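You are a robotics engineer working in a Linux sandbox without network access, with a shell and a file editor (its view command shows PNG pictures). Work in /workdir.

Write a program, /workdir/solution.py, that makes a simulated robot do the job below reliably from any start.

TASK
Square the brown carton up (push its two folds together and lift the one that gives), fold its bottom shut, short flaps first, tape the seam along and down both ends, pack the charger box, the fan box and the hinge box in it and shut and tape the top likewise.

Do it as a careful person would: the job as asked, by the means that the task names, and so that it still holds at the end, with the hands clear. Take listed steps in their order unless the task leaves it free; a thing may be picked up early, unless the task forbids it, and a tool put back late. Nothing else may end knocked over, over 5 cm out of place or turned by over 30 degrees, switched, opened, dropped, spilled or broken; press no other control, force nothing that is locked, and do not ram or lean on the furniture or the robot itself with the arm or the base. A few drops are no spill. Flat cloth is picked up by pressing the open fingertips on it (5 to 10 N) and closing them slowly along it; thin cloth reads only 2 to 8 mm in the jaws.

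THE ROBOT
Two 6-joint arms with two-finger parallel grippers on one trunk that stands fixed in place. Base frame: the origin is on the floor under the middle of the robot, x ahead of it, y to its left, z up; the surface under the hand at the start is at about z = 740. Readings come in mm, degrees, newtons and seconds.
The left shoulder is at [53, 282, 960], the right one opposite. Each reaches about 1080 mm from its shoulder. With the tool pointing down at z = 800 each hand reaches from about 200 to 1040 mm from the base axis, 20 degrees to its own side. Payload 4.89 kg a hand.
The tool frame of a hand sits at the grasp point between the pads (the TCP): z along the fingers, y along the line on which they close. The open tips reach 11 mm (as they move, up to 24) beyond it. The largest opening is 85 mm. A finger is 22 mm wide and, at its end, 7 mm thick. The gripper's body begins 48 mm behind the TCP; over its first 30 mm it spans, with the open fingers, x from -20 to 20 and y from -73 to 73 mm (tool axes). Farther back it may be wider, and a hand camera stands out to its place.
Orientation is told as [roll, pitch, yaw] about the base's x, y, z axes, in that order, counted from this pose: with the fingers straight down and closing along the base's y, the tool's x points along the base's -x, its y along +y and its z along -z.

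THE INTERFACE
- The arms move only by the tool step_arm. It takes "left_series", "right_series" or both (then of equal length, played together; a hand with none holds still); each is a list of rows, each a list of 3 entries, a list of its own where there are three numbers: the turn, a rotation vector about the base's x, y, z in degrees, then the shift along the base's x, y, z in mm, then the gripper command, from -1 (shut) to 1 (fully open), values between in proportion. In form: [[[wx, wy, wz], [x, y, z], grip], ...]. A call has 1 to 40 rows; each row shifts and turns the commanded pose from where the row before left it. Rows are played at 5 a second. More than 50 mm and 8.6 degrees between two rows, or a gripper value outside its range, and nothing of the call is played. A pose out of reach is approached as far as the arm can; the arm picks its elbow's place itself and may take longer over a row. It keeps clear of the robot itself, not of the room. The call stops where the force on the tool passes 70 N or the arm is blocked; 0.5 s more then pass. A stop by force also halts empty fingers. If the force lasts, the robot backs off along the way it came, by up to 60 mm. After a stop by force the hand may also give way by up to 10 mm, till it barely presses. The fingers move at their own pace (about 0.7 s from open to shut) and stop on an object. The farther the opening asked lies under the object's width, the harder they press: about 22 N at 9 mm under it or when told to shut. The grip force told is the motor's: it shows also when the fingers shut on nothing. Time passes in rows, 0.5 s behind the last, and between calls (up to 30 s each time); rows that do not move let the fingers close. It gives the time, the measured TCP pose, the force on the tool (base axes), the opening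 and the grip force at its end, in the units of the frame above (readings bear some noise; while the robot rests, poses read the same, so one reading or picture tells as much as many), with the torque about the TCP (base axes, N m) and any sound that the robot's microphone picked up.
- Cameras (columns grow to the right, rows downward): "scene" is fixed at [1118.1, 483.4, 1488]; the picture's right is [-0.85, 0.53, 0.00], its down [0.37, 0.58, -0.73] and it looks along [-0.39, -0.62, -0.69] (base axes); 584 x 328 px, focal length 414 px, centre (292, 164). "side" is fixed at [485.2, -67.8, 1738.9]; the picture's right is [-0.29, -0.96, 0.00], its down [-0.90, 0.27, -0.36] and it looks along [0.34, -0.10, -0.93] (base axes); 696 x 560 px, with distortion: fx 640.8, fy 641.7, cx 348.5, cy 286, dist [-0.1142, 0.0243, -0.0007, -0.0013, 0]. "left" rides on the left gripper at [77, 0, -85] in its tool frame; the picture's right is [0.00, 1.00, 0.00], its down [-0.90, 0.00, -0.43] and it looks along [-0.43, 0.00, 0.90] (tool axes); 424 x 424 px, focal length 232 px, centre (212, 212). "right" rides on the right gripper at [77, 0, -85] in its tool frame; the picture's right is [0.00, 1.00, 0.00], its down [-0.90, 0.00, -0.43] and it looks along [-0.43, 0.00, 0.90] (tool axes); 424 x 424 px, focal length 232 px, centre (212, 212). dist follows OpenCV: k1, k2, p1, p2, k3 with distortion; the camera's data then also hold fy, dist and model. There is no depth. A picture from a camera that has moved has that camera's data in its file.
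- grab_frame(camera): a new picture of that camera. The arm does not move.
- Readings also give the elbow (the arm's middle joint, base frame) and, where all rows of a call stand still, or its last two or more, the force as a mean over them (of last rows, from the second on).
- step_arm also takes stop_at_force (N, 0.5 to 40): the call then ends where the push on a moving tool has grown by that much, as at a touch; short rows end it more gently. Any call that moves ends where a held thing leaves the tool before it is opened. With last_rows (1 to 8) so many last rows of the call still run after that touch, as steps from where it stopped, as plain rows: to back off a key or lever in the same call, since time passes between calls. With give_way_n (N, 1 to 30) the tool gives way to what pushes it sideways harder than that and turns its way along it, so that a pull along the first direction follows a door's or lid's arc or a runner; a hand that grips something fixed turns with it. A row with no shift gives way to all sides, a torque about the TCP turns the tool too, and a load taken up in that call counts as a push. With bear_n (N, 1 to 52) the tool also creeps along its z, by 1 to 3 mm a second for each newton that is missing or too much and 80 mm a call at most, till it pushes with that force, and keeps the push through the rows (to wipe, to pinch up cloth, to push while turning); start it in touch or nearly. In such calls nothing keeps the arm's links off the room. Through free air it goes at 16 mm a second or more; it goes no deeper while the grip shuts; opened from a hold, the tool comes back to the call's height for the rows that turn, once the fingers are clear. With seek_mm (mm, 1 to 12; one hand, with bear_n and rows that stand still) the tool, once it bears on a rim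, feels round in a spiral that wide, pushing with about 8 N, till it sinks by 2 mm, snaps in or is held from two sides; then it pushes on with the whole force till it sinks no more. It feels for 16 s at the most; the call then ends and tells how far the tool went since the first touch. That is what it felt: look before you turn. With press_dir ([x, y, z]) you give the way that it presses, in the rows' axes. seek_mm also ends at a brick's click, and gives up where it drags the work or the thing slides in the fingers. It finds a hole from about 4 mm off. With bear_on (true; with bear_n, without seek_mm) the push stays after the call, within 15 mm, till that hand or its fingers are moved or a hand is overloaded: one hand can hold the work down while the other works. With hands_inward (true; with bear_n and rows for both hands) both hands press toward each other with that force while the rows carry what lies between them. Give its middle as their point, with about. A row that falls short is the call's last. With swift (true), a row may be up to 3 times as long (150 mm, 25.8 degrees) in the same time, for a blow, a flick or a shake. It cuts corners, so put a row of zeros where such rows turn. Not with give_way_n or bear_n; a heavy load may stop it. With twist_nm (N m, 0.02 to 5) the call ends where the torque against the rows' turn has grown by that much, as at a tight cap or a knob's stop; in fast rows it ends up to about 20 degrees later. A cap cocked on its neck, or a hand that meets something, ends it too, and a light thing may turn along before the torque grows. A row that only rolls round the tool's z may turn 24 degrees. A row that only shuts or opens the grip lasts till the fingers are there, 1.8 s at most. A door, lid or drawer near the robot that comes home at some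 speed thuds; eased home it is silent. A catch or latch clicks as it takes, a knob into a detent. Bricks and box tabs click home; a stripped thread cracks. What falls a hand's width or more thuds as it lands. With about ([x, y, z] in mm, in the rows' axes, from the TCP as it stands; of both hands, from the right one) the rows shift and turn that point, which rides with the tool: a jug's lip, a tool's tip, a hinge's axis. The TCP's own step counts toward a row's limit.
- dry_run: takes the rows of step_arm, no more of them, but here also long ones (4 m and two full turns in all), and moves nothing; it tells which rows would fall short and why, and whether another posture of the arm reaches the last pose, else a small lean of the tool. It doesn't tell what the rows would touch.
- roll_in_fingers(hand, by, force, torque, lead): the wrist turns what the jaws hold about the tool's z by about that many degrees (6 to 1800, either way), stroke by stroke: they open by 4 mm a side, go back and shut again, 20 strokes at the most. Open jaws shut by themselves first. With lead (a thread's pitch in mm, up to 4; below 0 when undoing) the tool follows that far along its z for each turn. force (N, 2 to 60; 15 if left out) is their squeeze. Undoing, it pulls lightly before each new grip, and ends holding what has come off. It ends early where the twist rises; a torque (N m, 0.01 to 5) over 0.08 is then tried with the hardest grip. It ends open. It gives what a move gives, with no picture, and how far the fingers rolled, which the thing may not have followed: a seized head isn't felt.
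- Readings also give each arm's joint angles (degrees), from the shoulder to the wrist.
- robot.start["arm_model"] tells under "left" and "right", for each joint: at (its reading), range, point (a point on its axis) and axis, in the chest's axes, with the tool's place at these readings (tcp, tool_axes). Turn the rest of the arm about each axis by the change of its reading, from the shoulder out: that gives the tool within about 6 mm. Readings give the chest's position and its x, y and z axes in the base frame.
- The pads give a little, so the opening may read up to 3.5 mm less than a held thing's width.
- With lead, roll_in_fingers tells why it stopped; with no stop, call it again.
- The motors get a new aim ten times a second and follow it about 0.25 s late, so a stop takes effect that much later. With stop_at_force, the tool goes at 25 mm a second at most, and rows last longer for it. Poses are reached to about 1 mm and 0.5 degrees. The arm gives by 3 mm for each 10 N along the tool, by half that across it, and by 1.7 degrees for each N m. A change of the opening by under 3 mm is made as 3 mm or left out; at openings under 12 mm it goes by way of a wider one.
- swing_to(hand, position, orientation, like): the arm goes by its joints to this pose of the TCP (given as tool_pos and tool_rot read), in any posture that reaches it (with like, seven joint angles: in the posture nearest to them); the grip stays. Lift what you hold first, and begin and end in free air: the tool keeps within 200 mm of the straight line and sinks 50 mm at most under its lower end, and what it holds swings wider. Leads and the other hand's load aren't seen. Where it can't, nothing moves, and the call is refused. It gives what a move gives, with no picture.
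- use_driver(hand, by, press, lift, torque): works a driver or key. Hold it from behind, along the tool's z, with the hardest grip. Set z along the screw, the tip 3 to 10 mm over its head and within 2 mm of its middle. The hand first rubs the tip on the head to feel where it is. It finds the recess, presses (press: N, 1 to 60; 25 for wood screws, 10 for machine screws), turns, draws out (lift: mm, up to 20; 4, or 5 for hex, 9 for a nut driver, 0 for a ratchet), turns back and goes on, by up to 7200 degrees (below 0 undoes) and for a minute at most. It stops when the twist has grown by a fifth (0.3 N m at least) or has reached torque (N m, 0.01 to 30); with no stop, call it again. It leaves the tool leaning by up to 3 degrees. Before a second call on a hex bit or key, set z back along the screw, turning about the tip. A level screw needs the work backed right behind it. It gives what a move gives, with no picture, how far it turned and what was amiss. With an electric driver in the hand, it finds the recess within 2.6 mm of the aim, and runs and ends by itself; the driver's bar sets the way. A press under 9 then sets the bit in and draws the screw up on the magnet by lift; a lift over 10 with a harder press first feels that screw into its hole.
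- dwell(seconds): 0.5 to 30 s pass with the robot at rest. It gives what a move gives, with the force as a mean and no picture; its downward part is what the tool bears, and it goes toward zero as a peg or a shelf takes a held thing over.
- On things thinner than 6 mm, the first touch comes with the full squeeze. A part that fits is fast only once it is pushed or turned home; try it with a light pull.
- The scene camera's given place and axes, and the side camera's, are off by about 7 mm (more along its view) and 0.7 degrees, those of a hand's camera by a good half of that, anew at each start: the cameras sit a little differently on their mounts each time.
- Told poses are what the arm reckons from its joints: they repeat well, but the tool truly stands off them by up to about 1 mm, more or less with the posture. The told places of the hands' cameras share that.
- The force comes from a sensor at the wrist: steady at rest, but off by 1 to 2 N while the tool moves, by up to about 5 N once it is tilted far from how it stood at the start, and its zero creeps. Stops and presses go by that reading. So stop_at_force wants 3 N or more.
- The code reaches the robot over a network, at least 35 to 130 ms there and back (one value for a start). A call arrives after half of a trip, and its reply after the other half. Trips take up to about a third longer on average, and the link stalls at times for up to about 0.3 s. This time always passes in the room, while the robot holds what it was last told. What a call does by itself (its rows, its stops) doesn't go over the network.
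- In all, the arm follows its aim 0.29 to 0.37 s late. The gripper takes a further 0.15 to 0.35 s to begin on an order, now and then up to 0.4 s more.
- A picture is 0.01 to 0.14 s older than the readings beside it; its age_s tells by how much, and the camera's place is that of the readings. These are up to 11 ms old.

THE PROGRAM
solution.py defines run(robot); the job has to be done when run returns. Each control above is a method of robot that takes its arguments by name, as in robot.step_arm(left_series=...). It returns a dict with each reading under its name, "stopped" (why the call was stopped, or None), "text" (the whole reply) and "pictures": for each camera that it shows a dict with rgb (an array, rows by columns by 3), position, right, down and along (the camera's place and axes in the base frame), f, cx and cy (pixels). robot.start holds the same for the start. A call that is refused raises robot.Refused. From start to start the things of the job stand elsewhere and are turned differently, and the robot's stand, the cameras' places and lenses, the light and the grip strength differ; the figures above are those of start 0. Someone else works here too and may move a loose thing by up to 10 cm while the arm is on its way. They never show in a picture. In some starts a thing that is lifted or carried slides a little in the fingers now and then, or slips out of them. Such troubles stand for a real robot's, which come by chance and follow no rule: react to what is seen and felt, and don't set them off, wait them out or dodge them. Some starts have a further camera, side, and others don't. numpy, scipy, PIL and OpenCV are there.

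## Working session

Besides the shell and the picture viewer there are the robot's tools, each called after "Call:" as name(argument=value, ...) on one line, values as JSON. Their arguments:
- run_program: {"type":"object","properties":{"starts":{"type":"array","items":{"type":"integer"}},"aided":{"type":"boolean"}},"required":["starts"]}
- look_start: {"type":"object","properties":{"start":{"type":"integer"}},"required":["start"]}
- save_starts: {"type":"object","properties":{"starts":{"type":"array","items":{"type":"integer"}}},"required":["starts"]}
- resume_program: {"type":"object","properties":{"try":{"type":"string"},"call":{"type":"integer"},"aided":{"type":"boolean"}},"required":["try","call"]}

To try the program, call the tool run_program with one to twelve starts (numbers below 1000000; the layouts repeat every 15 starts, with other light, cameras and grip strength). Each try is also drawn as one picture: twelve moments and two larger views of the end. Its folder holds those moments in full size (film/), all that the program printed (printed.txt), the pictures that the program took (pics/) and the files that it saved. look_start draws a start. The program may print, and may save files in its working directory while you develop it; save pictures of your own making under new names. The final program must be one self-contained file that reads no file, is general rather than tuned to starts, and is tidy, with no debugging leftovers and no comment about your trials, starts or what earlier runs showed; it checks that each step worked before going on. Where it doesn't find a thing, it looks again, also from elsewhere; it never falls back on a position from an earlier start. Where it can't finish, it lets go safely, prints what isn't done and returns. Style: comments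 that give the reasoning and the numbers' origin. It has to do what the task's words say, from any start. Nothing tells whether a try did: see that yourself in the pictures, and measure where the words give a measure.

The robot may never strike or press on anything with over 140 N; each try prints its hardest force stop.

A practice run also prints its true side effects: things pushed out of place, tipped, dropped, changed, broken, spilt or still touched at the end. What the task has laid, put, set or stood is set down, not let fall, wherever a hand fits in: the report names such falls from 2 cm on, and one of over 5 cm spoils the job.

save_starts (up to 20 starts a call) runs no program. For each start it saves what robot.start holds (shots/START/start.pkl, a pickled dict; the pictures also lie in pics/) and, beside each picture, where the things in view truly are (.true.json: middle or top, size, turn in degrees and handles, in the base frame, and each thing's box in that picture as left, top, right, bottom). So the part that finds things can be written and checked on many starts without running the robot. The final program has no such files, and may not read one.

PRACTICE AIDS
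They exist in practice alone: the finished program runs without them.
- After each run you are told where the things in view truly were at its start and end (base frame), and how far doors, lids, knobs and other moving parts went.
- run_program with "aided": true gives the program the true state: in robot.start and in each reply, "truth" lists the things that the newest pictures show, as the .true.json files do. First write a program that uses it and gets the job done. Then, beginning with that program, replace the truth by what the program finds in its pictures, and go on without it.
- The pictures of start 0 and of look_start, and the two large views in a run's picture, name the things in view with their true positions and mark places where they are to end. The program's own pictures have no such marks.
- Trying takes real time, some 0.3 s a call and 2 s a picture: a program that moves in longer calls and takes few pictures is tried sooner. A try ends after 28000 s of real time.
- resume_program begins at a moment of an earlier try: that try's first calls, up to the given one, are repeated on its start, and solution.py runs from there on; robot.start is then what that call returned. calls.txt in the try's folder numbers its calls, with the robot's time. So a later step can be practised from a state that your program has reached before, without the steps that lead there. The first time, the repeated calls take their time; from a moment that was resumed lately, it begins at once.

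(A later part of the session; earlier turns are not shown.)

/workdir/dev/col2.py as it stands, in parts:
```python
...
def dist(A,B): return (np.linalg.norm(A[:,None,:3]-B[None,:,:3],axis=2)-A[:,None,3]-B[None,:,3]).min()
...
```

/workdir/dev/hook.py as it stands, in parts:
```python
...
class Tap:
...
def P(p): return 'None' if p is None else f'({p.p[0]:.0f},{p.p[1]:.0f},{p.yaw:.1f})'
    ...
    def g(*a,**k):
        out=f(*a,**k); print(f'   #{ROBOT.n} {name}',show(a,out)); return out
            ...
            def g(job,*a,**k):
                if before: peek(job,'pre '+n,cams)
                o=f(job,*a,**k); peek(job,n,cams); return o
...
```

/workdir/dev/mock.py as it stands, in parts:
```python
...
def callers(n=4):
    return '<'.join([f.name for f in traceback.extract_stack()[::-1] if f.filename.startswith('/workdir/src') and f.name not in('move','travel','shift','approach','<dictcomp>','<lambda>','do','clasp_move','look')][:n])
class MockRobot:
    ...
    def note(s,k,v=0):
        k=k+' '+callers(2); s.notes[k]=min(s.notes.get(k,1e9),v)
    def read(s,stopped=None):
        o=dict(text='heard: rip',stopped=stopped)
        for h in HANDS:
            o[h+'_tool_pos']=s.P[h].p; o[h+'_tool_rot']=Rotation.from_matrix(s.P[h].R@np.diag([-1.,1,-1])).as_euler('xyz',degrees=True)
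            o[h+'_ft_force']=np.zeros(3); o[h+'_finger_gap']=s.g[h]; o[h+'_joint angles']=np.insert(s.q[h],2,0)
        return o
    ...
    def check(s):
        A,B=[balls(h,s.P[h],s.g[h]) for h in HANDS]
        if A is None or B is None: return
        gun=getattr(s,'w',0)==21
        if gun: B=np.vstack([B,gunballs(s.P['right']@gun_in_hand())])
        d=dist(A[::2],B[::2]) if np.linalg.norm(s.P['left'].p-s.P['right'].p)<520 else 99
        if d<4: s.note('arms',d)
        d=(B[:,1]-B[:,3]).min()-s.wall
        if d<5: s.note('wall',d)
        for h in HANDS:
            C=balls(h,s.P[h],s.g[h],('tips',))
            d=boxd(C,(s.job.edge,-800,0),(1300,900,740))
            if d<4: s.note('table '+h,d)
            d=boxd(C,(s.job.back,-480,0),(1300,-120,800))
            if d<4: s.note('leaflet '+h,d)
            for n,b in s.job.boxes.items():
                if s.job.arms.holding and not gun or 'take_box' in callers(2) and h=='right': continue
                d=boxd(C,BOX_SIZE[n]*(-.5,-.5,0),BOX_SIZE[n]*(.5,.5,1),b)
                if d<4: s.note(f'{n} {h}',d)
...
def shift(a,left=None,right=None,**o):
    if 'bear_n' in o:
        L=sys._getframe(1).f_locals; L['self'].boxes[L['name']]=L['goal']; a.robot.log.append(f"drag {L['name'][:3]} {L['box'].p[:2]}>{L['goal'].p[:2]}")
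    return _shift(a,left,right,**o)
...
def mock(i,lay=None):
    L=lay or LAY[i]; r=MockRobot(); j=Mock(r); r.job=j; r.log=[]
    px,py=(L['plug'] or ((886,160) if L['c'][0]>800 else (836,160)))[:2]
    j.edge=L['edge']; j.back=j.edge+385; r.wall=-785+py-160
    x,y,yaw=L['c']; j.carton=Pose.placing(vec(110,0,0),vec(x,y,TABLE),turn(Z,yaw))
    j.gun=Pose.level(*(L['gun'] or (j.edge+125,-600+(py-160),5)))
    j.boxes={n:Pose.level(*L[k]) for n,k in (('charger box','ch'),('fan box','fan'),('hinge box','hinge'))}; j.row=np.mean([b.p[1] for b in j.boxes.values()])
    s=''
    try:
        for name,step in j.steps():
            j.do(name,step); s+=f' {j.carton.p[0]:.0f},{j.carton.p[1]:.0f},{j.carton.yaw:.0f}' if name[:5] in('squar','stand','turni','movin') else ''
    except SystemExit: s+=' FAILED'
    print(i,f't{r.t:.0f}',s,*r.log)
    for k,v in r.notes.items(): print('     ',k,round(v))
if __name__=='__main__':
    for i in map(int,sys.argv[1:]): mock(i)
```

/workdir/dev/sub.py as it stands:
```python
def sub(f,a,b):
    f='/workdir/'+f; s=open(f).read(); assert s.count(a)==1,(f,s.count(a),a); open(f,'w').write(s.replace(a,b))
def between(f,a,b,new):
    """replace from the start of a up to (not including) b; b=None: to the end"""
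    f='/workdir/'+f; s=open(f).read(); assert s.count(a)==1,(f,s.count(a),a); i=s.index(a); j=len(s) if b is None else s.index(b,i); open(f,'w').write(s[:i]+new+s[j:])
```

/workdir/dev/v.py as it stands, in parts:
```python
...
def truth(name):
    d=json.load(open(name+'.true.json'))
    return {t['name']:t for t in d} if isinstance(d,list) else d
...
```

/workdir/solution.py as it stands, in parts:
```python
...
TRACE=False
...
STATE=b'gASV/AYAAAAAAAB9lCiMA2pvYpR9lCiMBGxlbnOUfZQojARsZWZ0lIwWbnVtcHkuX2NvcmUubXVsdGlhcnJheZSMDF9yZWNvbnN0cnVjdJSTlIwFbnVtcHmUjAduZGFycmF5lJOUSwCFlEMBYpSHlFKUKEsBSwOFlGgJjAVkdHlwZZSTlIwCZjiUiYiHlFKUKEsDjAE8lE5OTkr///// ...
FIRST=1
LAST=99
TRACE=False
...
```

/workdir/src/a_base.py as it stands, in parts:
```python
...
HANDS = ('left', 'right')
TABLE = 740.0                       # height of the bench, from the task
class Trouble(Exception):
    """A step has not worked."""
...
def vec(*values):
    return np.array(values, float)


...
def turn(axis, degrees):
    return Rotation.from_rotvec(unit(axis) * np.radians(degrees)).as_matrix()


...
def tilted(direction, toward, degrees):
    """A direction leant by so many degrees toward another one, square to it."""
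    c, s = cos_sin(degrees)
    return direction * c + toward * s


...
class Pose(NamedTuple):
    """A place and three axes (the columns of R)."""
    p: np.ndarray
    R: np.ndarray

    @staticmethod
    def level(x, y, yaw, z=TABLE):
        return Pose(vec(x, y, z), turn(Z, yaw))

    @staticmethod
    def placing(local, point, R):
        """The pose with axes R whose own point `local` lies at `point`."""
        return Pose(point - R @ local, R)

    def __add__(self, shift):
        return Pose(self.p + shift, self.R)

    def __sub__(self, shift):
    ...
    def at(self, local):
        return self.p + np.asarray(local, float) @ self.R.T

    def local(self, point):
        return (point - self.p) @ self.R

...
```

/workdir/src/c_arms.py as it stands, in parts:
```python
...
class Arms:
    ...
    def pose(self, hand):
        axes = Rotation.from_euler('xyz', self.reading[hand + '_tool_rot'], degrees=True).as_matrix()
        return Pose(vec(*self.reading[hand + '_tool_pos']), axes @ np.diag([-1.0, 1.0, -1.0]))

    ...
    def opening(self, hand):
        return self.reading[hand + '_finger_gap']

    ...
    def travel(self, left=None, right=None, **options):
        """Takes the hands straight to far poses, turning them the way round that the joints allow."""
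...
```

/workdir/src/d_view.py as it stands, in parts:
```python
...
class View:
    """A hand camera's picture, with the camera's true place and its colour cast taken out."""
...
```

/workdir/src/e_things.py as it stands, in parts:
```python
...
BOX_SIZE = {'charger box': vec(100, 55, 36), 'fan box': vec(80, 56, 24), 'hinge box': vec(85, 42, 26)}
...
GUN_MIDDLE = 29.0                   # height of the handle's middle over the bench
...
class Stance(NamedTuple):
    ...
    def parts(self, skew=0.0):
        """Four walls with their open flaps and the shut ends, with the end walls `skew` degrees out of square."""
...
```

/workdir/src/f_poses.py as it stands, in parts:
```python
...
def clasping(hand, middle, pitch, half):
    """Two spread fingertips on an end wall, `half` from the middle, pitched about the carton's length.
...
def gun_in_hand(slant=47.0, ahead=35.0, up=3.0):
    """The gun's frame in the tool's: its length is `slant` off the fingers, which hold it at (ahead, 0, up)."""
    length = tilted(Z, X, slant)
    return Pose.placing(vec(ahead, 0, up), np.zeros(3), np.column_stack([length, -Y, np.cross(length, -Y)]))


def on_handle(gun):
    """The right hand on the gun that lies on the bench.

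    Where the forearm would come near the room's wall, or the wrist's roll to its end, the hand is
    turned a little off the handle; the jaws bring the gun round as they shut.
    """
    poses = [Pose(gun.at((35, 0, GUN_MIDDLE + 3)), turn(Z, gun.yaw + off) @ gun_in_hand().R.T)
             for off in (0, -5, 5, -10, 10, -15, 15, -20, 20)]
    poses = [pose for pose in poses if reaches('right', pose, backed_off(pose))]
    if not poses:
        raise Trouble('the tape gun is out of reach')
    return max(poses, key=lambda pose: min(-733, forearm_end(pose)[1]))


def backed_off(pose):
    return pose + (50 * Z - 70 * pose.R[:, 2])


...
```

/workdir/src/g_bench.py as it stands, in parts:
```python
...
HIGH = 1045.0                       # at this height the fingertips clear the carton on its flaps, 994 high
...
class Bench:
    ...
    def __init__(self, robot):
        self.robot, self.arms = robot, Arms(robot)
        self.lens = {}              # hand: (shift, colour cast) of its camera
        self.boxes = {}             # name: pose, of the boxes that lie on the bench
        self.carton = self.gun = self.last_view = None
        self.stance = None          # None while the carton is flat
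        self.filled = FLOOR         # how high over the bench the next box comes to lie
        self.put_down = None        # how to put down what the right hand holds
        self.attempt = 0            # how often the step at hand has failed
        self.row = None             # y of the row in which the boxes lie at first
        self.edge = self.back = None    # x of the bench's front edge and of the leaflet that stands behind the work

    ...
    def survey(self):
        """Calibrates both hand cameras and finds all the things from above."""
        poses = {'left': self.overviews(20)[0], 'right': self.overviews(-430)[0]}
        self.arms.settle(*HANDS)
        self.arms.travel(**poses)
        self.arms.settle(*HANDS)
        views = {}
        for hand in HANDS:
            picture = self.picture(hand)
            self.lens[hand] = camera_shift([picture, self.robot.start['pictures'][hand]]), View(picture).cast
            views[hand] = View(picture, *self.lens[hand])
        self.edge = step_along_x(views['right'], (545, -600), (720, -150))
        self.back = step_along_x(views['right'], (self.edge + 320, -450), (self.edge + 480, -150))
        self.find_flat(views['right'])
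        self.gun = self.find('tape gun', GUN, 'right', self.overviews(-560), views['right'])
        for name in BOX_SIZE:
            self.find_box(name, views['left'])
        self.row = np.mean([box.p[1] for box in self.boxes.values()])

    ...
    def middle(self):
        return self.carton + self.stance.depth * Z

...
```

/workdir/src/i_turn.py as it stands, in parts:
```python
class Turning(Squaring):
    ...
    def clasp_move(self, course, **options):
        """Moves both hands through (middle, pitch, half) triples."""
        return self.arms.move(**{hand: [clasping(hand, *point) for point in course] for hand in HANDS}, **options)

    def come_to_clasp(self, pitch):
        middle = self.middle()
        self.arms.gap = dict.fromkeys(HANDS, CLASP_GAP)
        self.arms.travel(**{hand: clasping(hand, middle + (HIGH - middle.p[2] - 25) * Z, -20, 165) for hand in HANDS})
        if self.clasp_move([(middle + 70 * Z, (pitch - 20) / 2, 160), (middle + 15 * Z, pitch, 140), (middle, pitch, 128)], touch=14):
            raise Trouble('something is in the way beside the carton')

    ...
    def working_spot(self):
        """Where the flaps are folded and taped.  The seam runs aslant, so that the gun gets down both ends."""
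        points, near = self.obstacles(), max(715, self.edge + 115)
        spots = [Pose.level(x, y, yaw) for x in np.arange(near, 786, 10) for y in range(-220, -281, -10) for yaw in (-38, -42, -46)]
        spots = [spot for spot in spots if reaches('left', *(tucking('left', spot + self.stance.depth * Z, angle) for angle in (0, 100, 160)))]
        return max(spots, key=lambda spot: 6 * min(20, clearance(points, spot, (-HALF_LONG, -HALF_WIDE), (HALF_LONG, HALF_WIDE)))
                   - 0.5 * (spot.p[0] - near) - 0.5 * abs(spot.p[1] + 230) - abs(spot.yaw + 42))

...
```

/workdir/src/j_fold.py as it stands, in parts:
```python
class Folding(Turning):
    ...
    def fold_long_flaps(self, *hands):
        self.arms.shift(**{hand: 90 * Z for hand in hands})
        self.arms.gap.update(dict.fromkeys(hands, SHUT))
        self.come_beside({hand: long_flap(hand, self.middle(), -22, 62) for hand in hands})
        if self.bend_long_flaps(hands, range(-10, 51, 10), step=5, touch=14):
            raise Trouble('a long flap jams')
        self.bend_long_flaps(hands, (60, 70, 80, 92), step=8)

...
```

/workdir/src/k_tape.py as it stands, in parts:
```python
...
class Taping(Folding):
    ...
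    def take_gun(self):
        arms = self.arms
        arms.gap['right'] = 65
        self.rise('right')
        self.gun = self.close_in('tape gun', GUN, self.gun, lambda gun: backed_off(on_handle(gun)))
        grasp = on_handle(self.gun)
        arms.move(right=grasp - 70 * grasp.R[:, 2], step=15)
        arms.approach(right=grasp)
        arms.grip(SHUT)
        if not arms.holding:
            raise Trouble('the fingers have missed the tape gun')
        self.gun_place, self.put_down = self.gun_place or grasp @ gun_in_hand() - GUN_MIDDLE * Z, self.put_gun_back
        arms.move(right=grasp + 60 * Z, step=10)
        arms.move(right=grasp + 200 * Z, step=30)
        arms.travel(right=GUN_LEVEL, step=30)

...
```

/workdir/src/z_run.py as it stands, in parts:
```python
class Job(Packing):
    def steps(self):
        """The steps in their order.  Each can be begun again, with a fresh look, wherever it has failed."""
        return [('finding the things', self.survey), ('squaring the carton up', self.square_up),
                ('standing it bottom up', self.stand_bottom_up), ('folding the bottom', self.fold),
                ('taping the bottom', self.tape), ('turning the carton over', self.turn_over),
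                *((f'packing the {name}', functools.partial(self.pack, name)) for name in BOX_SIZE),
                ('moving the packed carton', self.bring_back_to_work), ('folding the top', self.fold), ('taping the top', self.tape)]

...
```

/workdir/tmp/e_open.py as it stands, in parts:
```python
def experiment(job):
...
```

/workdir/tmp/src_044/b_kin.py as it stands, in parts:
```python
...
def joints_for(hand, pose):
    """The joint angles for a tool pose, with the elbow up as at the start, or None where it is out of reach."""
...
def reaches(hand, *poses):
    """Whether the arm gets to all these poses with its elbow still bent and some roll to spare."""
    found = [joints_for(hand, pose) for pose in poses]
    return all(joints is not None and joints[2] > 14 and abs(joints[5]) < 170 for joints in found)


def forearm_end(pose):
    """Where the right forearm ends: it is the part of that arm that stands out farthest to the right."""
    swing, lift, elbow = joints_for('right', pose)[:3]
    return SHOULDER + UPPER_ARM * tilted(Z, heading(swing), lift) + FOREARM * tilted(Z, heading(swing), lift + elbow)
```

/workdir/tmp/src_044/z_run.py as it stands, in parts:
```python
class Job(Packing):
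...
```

```bash
cd /workdir && python3 - <<'E'
exec(open('/workdir/dev/sub.py').read())
between('src/f_poses.py',"def on_handle(gun):","def backed_off",'''def on_handle(gun, first_yaw):
    """The right hand on the gun that lies on the bench.

    The room's wall can be as near as y = -790.  Where the forearm would come near that, or the wrist's roll to its
    end, the hand is turned off the handle and the jaws bring the gun round, by at most 20 degrees from `first_yaw`.
    """
    poses = [Pose(gun.at((35, 0, GUN_MIDDLE + 3)), turn(Z, gun.yaw + off) @ gun_in_hand().R.T)
             for off in (0, -5, 5, -10, 10, -15, 15, -20, 20) if abs(gun.yaw + off - first_yaw) < max(21, abs(gun.yaw - first_yaw) + 1)]
    poses = [pose for pose in poses if reaches('right', pose, backed_off(pose))]
    if not poses:
        raise Trouble('the tape gun is out of reach')
    return max(poses, key=lambda pose: min(-720, forearm_end(pose)[1]))


''')
sub('src/k_tape.py',"lambda gun: backed_off(on_handle(gun)))\n        grasp = on_handle(self.gun)","lambda gun: backed_off(on_handle(gun, self.gun_yaw)))\n        grasp = on_handle(self.gun, self.gun_yaw)")
sub('src/g_bench.py',"""views['right'])
        for name in BOX_SIZE:""","""views['right'])
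        self.gun_yaw = self.gun.yaw
        for name in BOX_SIZE:""")
sub('src/g_bench.py',"self.carton = self.gun = self.last_view = None","self.carton = self.gun = self.gun_yaw = self.last_view = None")
sub('src/i_turn.py',"""        self.arms.travel(**{hand: clasping(hand, middle + (HIGH - middle.p[2] - 25) * Z, -20, 165) for hand in HANDS})
        if self.clasp_move([(middle + 70 * Z, (pitch - 20) / 2, 160),""","""        self.arms.travel(**{hand: clasping(hand, *self.hover()) for hand in HANDS})
        if self.clasp_move([(middle + 70 * Z, (pitch - 38) / 2, 160),""")
sub('src/i_turn.py',"""        middle = self.middle()
        self.clasp_move([(middle + 20 * Z, -20, 150), (middle + (HIGH - middle.p[2] - 25) * Z, -20, 165)])
""","""        self.clasp_move([(self.middle() + 20 * Z, -20, 150), self.hover()])
""")
sub('src/i_turn.py',"    def come_to_clasp(",'''    def hover(self):
        """Over both ends, at the height for travel; pitched away from the robot, the right arm reaches that."""
        return self.carton + (HIGH - TABLE - 20) * Z, -38, 165

    def come_to_clasp(''')
sub('dev/mock.py',"    j.boxes={n:","    j.gun_yaw=j.gun.yaw\n    j.boxes={n:")
sub('dev/mock.py',"        if d<4: s.note('arms',d)","""        if d<4:
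            a,b=parts('left',s.P['left'],s.g['left']),parts('right',s.P['right'],s.g['right']); k=min(((dist(a[i],b[j]),i,j) for i in a for j in b))
            s.note(f'arms {k[1]}-{k[2]}',d)
            if 'v' in sys.argv: print(k,callers(3),s.job.middle().local(s.P['left'].p),s.job.middle().local(s.P['right'].p))""")
sub('dev/mock.py',"map(int,sys.argv[1:])","map(int,filter(str.isdigit,sys.argv[1:]))")
sub('dev/mock.py',"r.wall=-785+py-160","r.wall=-797+py-160")
E
(python3 dev/mock.py 4 5 7 v > tmp/m1.txt 2>&1 &  python3 dev/mock.py 8 9 14 v > tmp/m2.txt 2>&1; wait); cat tmp/m1.txt tmp/m2.txt | cut -c1-200
```

```text
4 t818  768,-239,-80 770,-230,-42 760,-250,-80 770,-230,-42 drag fan [852.  29.]>[820.  -26.7] drag hin [1011.   12.]>[820.  -26.7]
(np.float64(-0.39358925838103076), 'tips', 'hand') fold_long_flaps<fold [-91.  -20.  118.2] [  0.9 -32.   52.1]
5 t819  754,-239,-80 756,-230,-42 746,-250,-80 756,-230,-42 drag fan [870.  20.]>[820.  -27.3] drag hin [1015.  -59.]>[820.  -27.3]
      arms tips-hand fold_long_flaps<fold 0
7 t823  734,-239,-80 716,-230,-42 725,-250,-80 716,-230,-42 drag fan [889.  37.]>[800.  -2.] drag hin [1009.   36.]>[800.  -2.]
Traceback (most recent call last):
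  File "/workdir/src/i_turn.py", line 83, in tip_to
    self.come_to_clasp(-20)
    ~~~~~~~~~~~~~~~~~~^^^^^
  File "/workdir/src/i_turn.py", line 17, in come_to_clasp
    self.arms.travel(**{hand: clasping(hand, *self.hover()) for hand in HANDS})
    ~~~~~~~~~~~~~~~~^^^^^^^^^^^^^^^^^^^^^^^^^^^^^^^^^^^^^^^^^^^^^^^^^^^^^^^^^^^
  File "/workdir/src/c_arms.py", line 107, in travel
    raise Trouble(f'a pose is out of the {hand} hand\'s reach')
Trouble: a pose is out of the right hand's reach
8 t821  762,-239,-80 764,-230,-42 754,-250,-80 764,-230,-42 drag fan [862.  31.]>[800.   5.] drag hin [1016.   48.]>[800.   5.]
      wall take_gun<tape 4
      wall grip<take_gun 4
      wall put_gun_back<tape 4
      wall grip<put_gun_back 4
9 t800  764,-239,-80 766,-230,-42 756,-250,-80 766,-230,-42 drag hin [957.  44.]>[800.   6.]
Trouble in turning the carton over: a pose is out of the right hand's reach.
14 t338  734,-279,-80 716,-250,-38 FAILED
      UNREACHABLE right leave_clasp<bring_to_work -1
      UNREACHABLE right rise<see_carton -1
```

```bash
cd /workdir && python3 - <<'E'
exec(open('/workdir/dev/v.py').read())
for c in ((716,-250,-38),(715,-270,-38),(770,-230,-42),(785,-230,-38),(725,-250,-80),(770,-240,-80),(734,-310,-80)):
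    for z,half in ((1025,165),(867,128),(793,128)):
        o=[]
        for p in (-10,-20,-26,-32,-38,-45):
            q=[joints_for(h,clasping(h,Pose.level(*c,z),p,half)) for h in HANDS]
            o.append(f'{p}:'+'/'.join('x' if k is None else f'e{k[2]:.0f},{k[4]:.0f},{k[5]:.0f}' for k in q[1:])+('' if q[0] is not None else 'L!'))
        print(c,z,*o)
E
```

```text
(716, -250, -38) 1025 -10:x -20:e28,63,-165 -26:e36,58,-168 -32:e43,53,-171 -38:x -45:x
(716, -250, -38) 867 -10:e50,70,-158 -20:e58,63,-163 -26:e63,58,-167 -32:e66,53,-170 -38:e69,48,-174 -45:x
(716, -250, -38) 793 -10:e54,70,-158 -20:e62,63,-163 -26:e66,58,-167 -32:e69,53,-170 -38:e72,48,-174 -45:x
(715, -270, -38) 1025 -10:x -20:e27,63,-166 -26:e35,58,-169 -32:e41,53,-173 -38:x -45:x
(715, -270, -38) 867 -10:e50,71,-159 -20:e58,63,-165 -26:e62,58,-168 -32:e66,53,-172 -38:x -45:x
(715, -270, -38) 793 -10:e54,71,-159 -20:e62,63,-165 -26:e65,58,-168 -32:e68,53,-172 -38:x -45:x
(770, -230, -42) 1025 -10:x -20:x -26:e19,57,-162 -32:e30,52,-165 -38:e38,47,-168 -45:e45,41,-172
(770, -230, -42) 867 -10:e35,69,-153 -20:e47,61,-158 -26:e53,56,-160 -32:e58,52,-163 -38:e62,47,-166 -45:e66,41,-170
(770, -230, -42) 793 -10:e40,69,-153 -20:e51,61,-158 -26:e56,56,-160 -32:e60,52,-163 -38:e64,47,-166 -45:e67,41,-170
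(785, -230, -38) 1025 -10:x -20:x -26:x -32:x -38:e18,47,-172 -45:x
(785, -230, -38) 867 -10:e17,70,-156 -20:e35,62,-161 -26:e41,57,-164 -32:e47,52,-167 -38:e51,47,-170 -45:e56,41,-174
(785, -230, -38) 793 -10:e26,70,-156 -20:e39,62,-161 -26:e45,57,-164 -32:e50,52,-167 -38:e54,47,-170 -45:e57,41,-174
(725, -250, -80) 1025 -10:e75,64,-125 -20:e85,58,-127 -26:e90,55,-128 -32:e95,52,-129 -38:e100,48,-129 -45:e105,43,-129
(725, -250, -80) 867 -10:e90,63,-122 -20:e98,59,-124 -26:e103,55,-124 -32:e107,52,-125 -38:e110,49,-125 -45:e113,45,-125
(725, -250, -80) 793 -10:e93,63,-122 -20:e100,59,-124 -26:e104,55,-124 -32:e108,52,-125 -38:e111,49,-125 -45:e113,45,-125
(770, -240, -80) 1025 -10:e66,64,-122 -20:e77,59,-124 -26:e82,55,-125 -32:e88,52,-126 -38:e93,49,-126 -45:e97,45,-125
(770, -240, -80) 867 -10:e81,63,-119 -20:e90,59,-121 -26:e95,56,-122 -32:e99,53,-122 -38:e102,50,-122 -45:e106,46,-121
(770, -240, -80) 793 -10:e84,63,-119 -20:e92,59,-121 -26:e96,56,-122 -32:e100,53,-122 -38:e103,50,-122 -45:e105,46,-121
(734, -310, -80) 1025 -10:e70,64,-129 -20:e80,58,-132 -26:e85,55,-134 -32:e91,51,-135 -38:e95,47,-135 -45:e100,42,-136
(734, -310, -80) 867 -10:e86,64,-127 -20:e94,58,-129 -26:e99,55,-130 -32:e103,51,-131 -38:e106,47,-132 -45:e110,43,-132
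(734, -310, -80) 793 -10:e89,64,-127 -20:e97,58,-129 -26:e101,55,-130 -32:e104,51,-131 -38:e107,47,-132 -45:e110,43,-132
```

```bash
cd /workdir && python3 - <<'E'
exec(open('/workdir/dev/sub.py').read())
sub('src/i_turn.py','''    def hover(self):
        """Over both ends, at the height for travel; pitched away from the robot, the right arm reaches that."""
        return self.carton + (HIGH - TABLE - 20) * Z, -38, 165
''','''    @staticmethod
    def hover(carton):
        """Over both ends, at the height for travel; at this pitch the right arm reaches that."""
        return carton + (HIGH - TABLE - 25) * Z, -28, 165
''')
sub('src/i_turn.py',"*self.hover())","*self.hover(self.carton))")
sub('src/i_turn.py',"150), self.hover()])","150), self.hover(self.carton)])")
sub('src/i_turn.py',"(pitch - 38) / 2","(pitch - 28) / 2")
sub('src/i_turn.py',"""for angle in (0, 100, 160)))]""","""for angle in (0, 100, 160)))
                 and joints_for('right', clasping('right', *self.hover(spot))) is not None]""")
sub('src/j_fold.py',"self.arms.shift(**{hand: 90 * Z for hand in hands})","self.arms.shift(**{hand: -100 * self.arms.aim[hand].R[:, 2] for hand in hands})")
E
cat > dev/hook.py <<'E'


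# ======== development harness (not part of the final program)
import pickle, base64, json, os, traceback, builtins
np.set_printoptions(precision=1, suppress=True, linewidth=200)
LOG=open('log.txt','w')
def print(*a,**k):
    builtins.print(*a,file=LOG); LOG.flush()
def say(*a): print(*a); builtins.print(*a)
LOOSE=('charger box','fan box','hinge box','red tape gun')
class Tap:
    def __init__(s, robot, n0): s.r=robot; s.all={}; s.n=n0; s.truth={}; s.t=robot.start.get('t',0); s.start=robot.start; s.Refused=robot.Refused; s.last={}; s.take(robot.start)
    def take(s,o):
        s.truth={t['name']:t for t in o.get('truth') or []}; s.all.update(s.truth)
        for n in LOOSE:
            t=s.truth.get(n)
            if t:
                v=vec(*t['centre'],t['yaw'],t.get('tilt',0))
                if n in s.last and np.abs(v-s.last[n]).max()>5: print(f'   #{s.n} MOVED {n} {s.last[n]} > {v}')
                s.last[n]=v
    def __getattr__(s, name):
        f=getattr(s.r,name)
        def call(**k):
            s.n+=1; o=f(**k); s.t=o.get('t',s.t)
            if name=='grab_frame': s.take(o); s.pic=o['pictures'][k['camera']]
            for l in o.get('text','').split('\n'):
                if l and not l.startswith(('t:','left_','right_','chest','stops so','left joints','right joints','stopped','truth','taken')) and len(l)<250 and (TRACE or set(l.replace(',',' ').split())-{'heard:','rip'}): print(f'   #{s.n} >>',l)
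            if o.get('stopped') and 'as was asked' not in o['stopped']: print(f'   #{s.n} STOP',o['stopped'][:110])
            if name=='step_arm':
                who=[f.name for f in traceback.extract_stack()[::-1][1:8] if f.name not in('move','travel','shift','approach','clasp_move','g','look')][0]
                builtins.print(f"#{s.n} t{s.t:.0f} {who}",*[f"{h[0]}{vec(*o[h+'_tool_pos'])} F{vec(*o[h+'_ft_force'])} g{o[h+'_finger_gap']:.0f}" for h in HANDS if h+'_series' in k],'T' if o['stopped'] else '',*re.findall('heard: (.*)',o['text']),file=TR); TR.flush()
            return o
        return call
TR=open('trace.txt','w')
def P(p): return 'None' if p is None else f'({p.p[0]:.0f},{p.p[1]:.0f},{p.yaw:.1f})'
def peek(job,tag='',cams=('scene',)):
    r=job.robot; T={}
    for c in cams:
        try: r.grab_frame(camera=c); T.update(r.truth)
        except r.Refused: pass
    print(f'  <{tag}> #{r.n} t{r.t:.0f}',carton_state(T))
    return T
def carton_state(T):
    s=''; t=T.get('brown carton')
    if t: s+=f"c{t['centre']} yaw{t['yaw']} tilt{t['tilt']} "
    for n,t in sorted(T.items()):
        if n.startswith('brown carton ') and 'now' in t: s+=''.join(w[0] if w!='back' else 'k' for w in n.split()[2:])+f"={t['now']:.0f} "
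    return s
def spy(name,show):
    f=globals()[name]
    def g(*a,**k):
        out=f(*a,**k); s=show(a,out)
        if s: print(f'   #{ROBOT.n} {name}',s)
        return out
    globals()[name]=g
def truth_middle():
    T=ROBOT.truth; f,k=T.get('brown carton'),T.get('brown carton back wall')
    return f"true {(vec(*f['centre'])+vec(*k['centre']))/2} yaw {f['yaw']} k{k.get('now')}" if f and k else f"true front {f['centre']} {f['yaw']}" if f else ''
spy('search_bench',lambda a,o:f'{a[1].colour} {P(o[0])} q{o[1]:.2f}')
spy('fit_on_bench',lambda a,o:traceback.extract_stack()[-3].name!='<genexpr>' and f'{a[1].colour} {P(o[0])} q{o[1]:.2f}')
spy('fit_carton',lambda a,o:f'{"SL"[not a[1][0]]}{a[1][1][0]:d}{a[1][1][1]:d}{"a"*a[1][2]} {P(o[0])} skew{o[1]:.1f} q{o[2]:.2f} {truth_middle()}')
_fit=View.fit
def _f(v,*a):
    o=_fit(v,*a)
    if traceback.extract_stack()[-2].name.endswith('in_hand'): print(f'   #{ROBOT.n} in hand',o[0],round(o[1],2))
    return o
View.fit=_f
def save(job,name):
    d={k:v for k,v in job.__dict__.items() if k not in('robot','arms','last_view') and not callable(v)}
    def plain(v):
        if isinstance(v,Pose): return ('Pose',v.p,v.R)
        if isinstance(v,Stance): return ('Stance',*v)
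        return {k:plain(x) for k,x in v.items()} if isinstance(v,dict) else v
    pickle.dump(plain(dict(job=d,gap=job.arms.gap,aim=job.arms.aim,holding=job.arms.holding,n=job.robot.n)),open(f'state_{name}.pkl','wb'))
    print(f'== {name} #{job.robot.n} t{job.robot.t:.0f} carton {P(job.carton)}')
def restore(job,d):
    def rich(v):
        if isinstance(v,tuple) and isinstance(v[0],str): return globals()[v[0]](*v[1:])
        return {k:rich(x) for k,x in v.items()} if isinstance(v,dict) else v
    d=rich(d); job.__dict__.update(d['job']); job.arms.gap=d['gap']; job.arms.aim=d['aim']; job.robot.n=d['n']; job.arms.holding=d.get('holding',False)
def run(robot):
    global ROBOT
    ROBOT=Tap(robot,0); job=Job(ROBOT); steps=job.steps(); first=0
    if STATE: restore(job,pickle.loads(base64.b64decode(STATE))); first=FIRST
    def loud(name,step):
        def g():
            try: step()
            except (Trouble,robot.Refused) as e:
                say(f'!! {name}: {str(e)[:70]} #{ROBOT.n}','<'.join(f.name for f in traceback.extract_tb(e.__traceback__)[::-1][:3])); peek(job,'trouble',('scene','side')); raise
        return g
    if 'experiment' in globals(): return experiment(job)
    for i,(what,step) in list(enumerate(steps))[first:LAST]:
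        if not job.do(what,loud(what,step)): return say('FAILED',what)
        save(job,str(i+1))
    say('DONE')
def watch(*names,cams=('scene',),before=False):
    for n in names:
        def mk(f,n=n):
            def g(job,*a,**k):
                if before: peek(job,'pre '+n,cams)
                o=f(job,*a,**k); peek(job,n,cams); return o
            return g
        setattr(Job,n,mk(getattr(Job,n)))
def guntruth(job,tag):
    T=peek(job,tag,('scene','side','left','right')); t=T.get('red tape gun'); a=job.arms.pose('right')
    if t:
        hd=a.local(vec(*t['handles'][0])); u=a.local(vec(*t['centre']))-hd; psi=np.degrees(np.arctan2(u[0],u[2])); L=tilted(Z,X,psi)
        print('  gun true',vec(psi,-hd@L,-hd@np.cross(L,-Y)),'y',round(hd[1],1),u,job.arms.opening('right'))
E
echo "watch('open_tube','tuck_short_flaps','hold_short_flaps','release_long_flaps',cams=('scene',))" > tmp/x.py
(python3 dev/mock.py 4 1 > tmp/m1.txt 2>&1 &  python3 dev/mock.py 14 13 > tmp/m2.txt 2>&1; wait); cat tmp/m1.txt tmp/m2.txt | cut -c1-200; python3 dev/build.py tmp/x.py
```

```text
4 t817  768,-239,-80 770,-230,-42 760,-250,-80 770,-230,-42 drag fan [852.  29.]>[820.  -26.7] drag hin [1011.   12.]>[820.  -26.7]
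1 t799  734,-309,-80 715,-270,-38 725,-320,-80 715,-230,-42 drag hin [996. -64.]>[820. -79.]
14 t820  734,-279,-80 716,-250,-38 725,-290,-80 716,-230,-42 drag fan [869. -68.]>[820.  -45.3] drag hin [961.  25.]>[820.  -45.3]
13 t801  734,-249,-80 718,-230,-42 725,-260,-80 718,-230,-42 drag hin [999. -40.]>[820.  -42.7]
built 1656 lines
```

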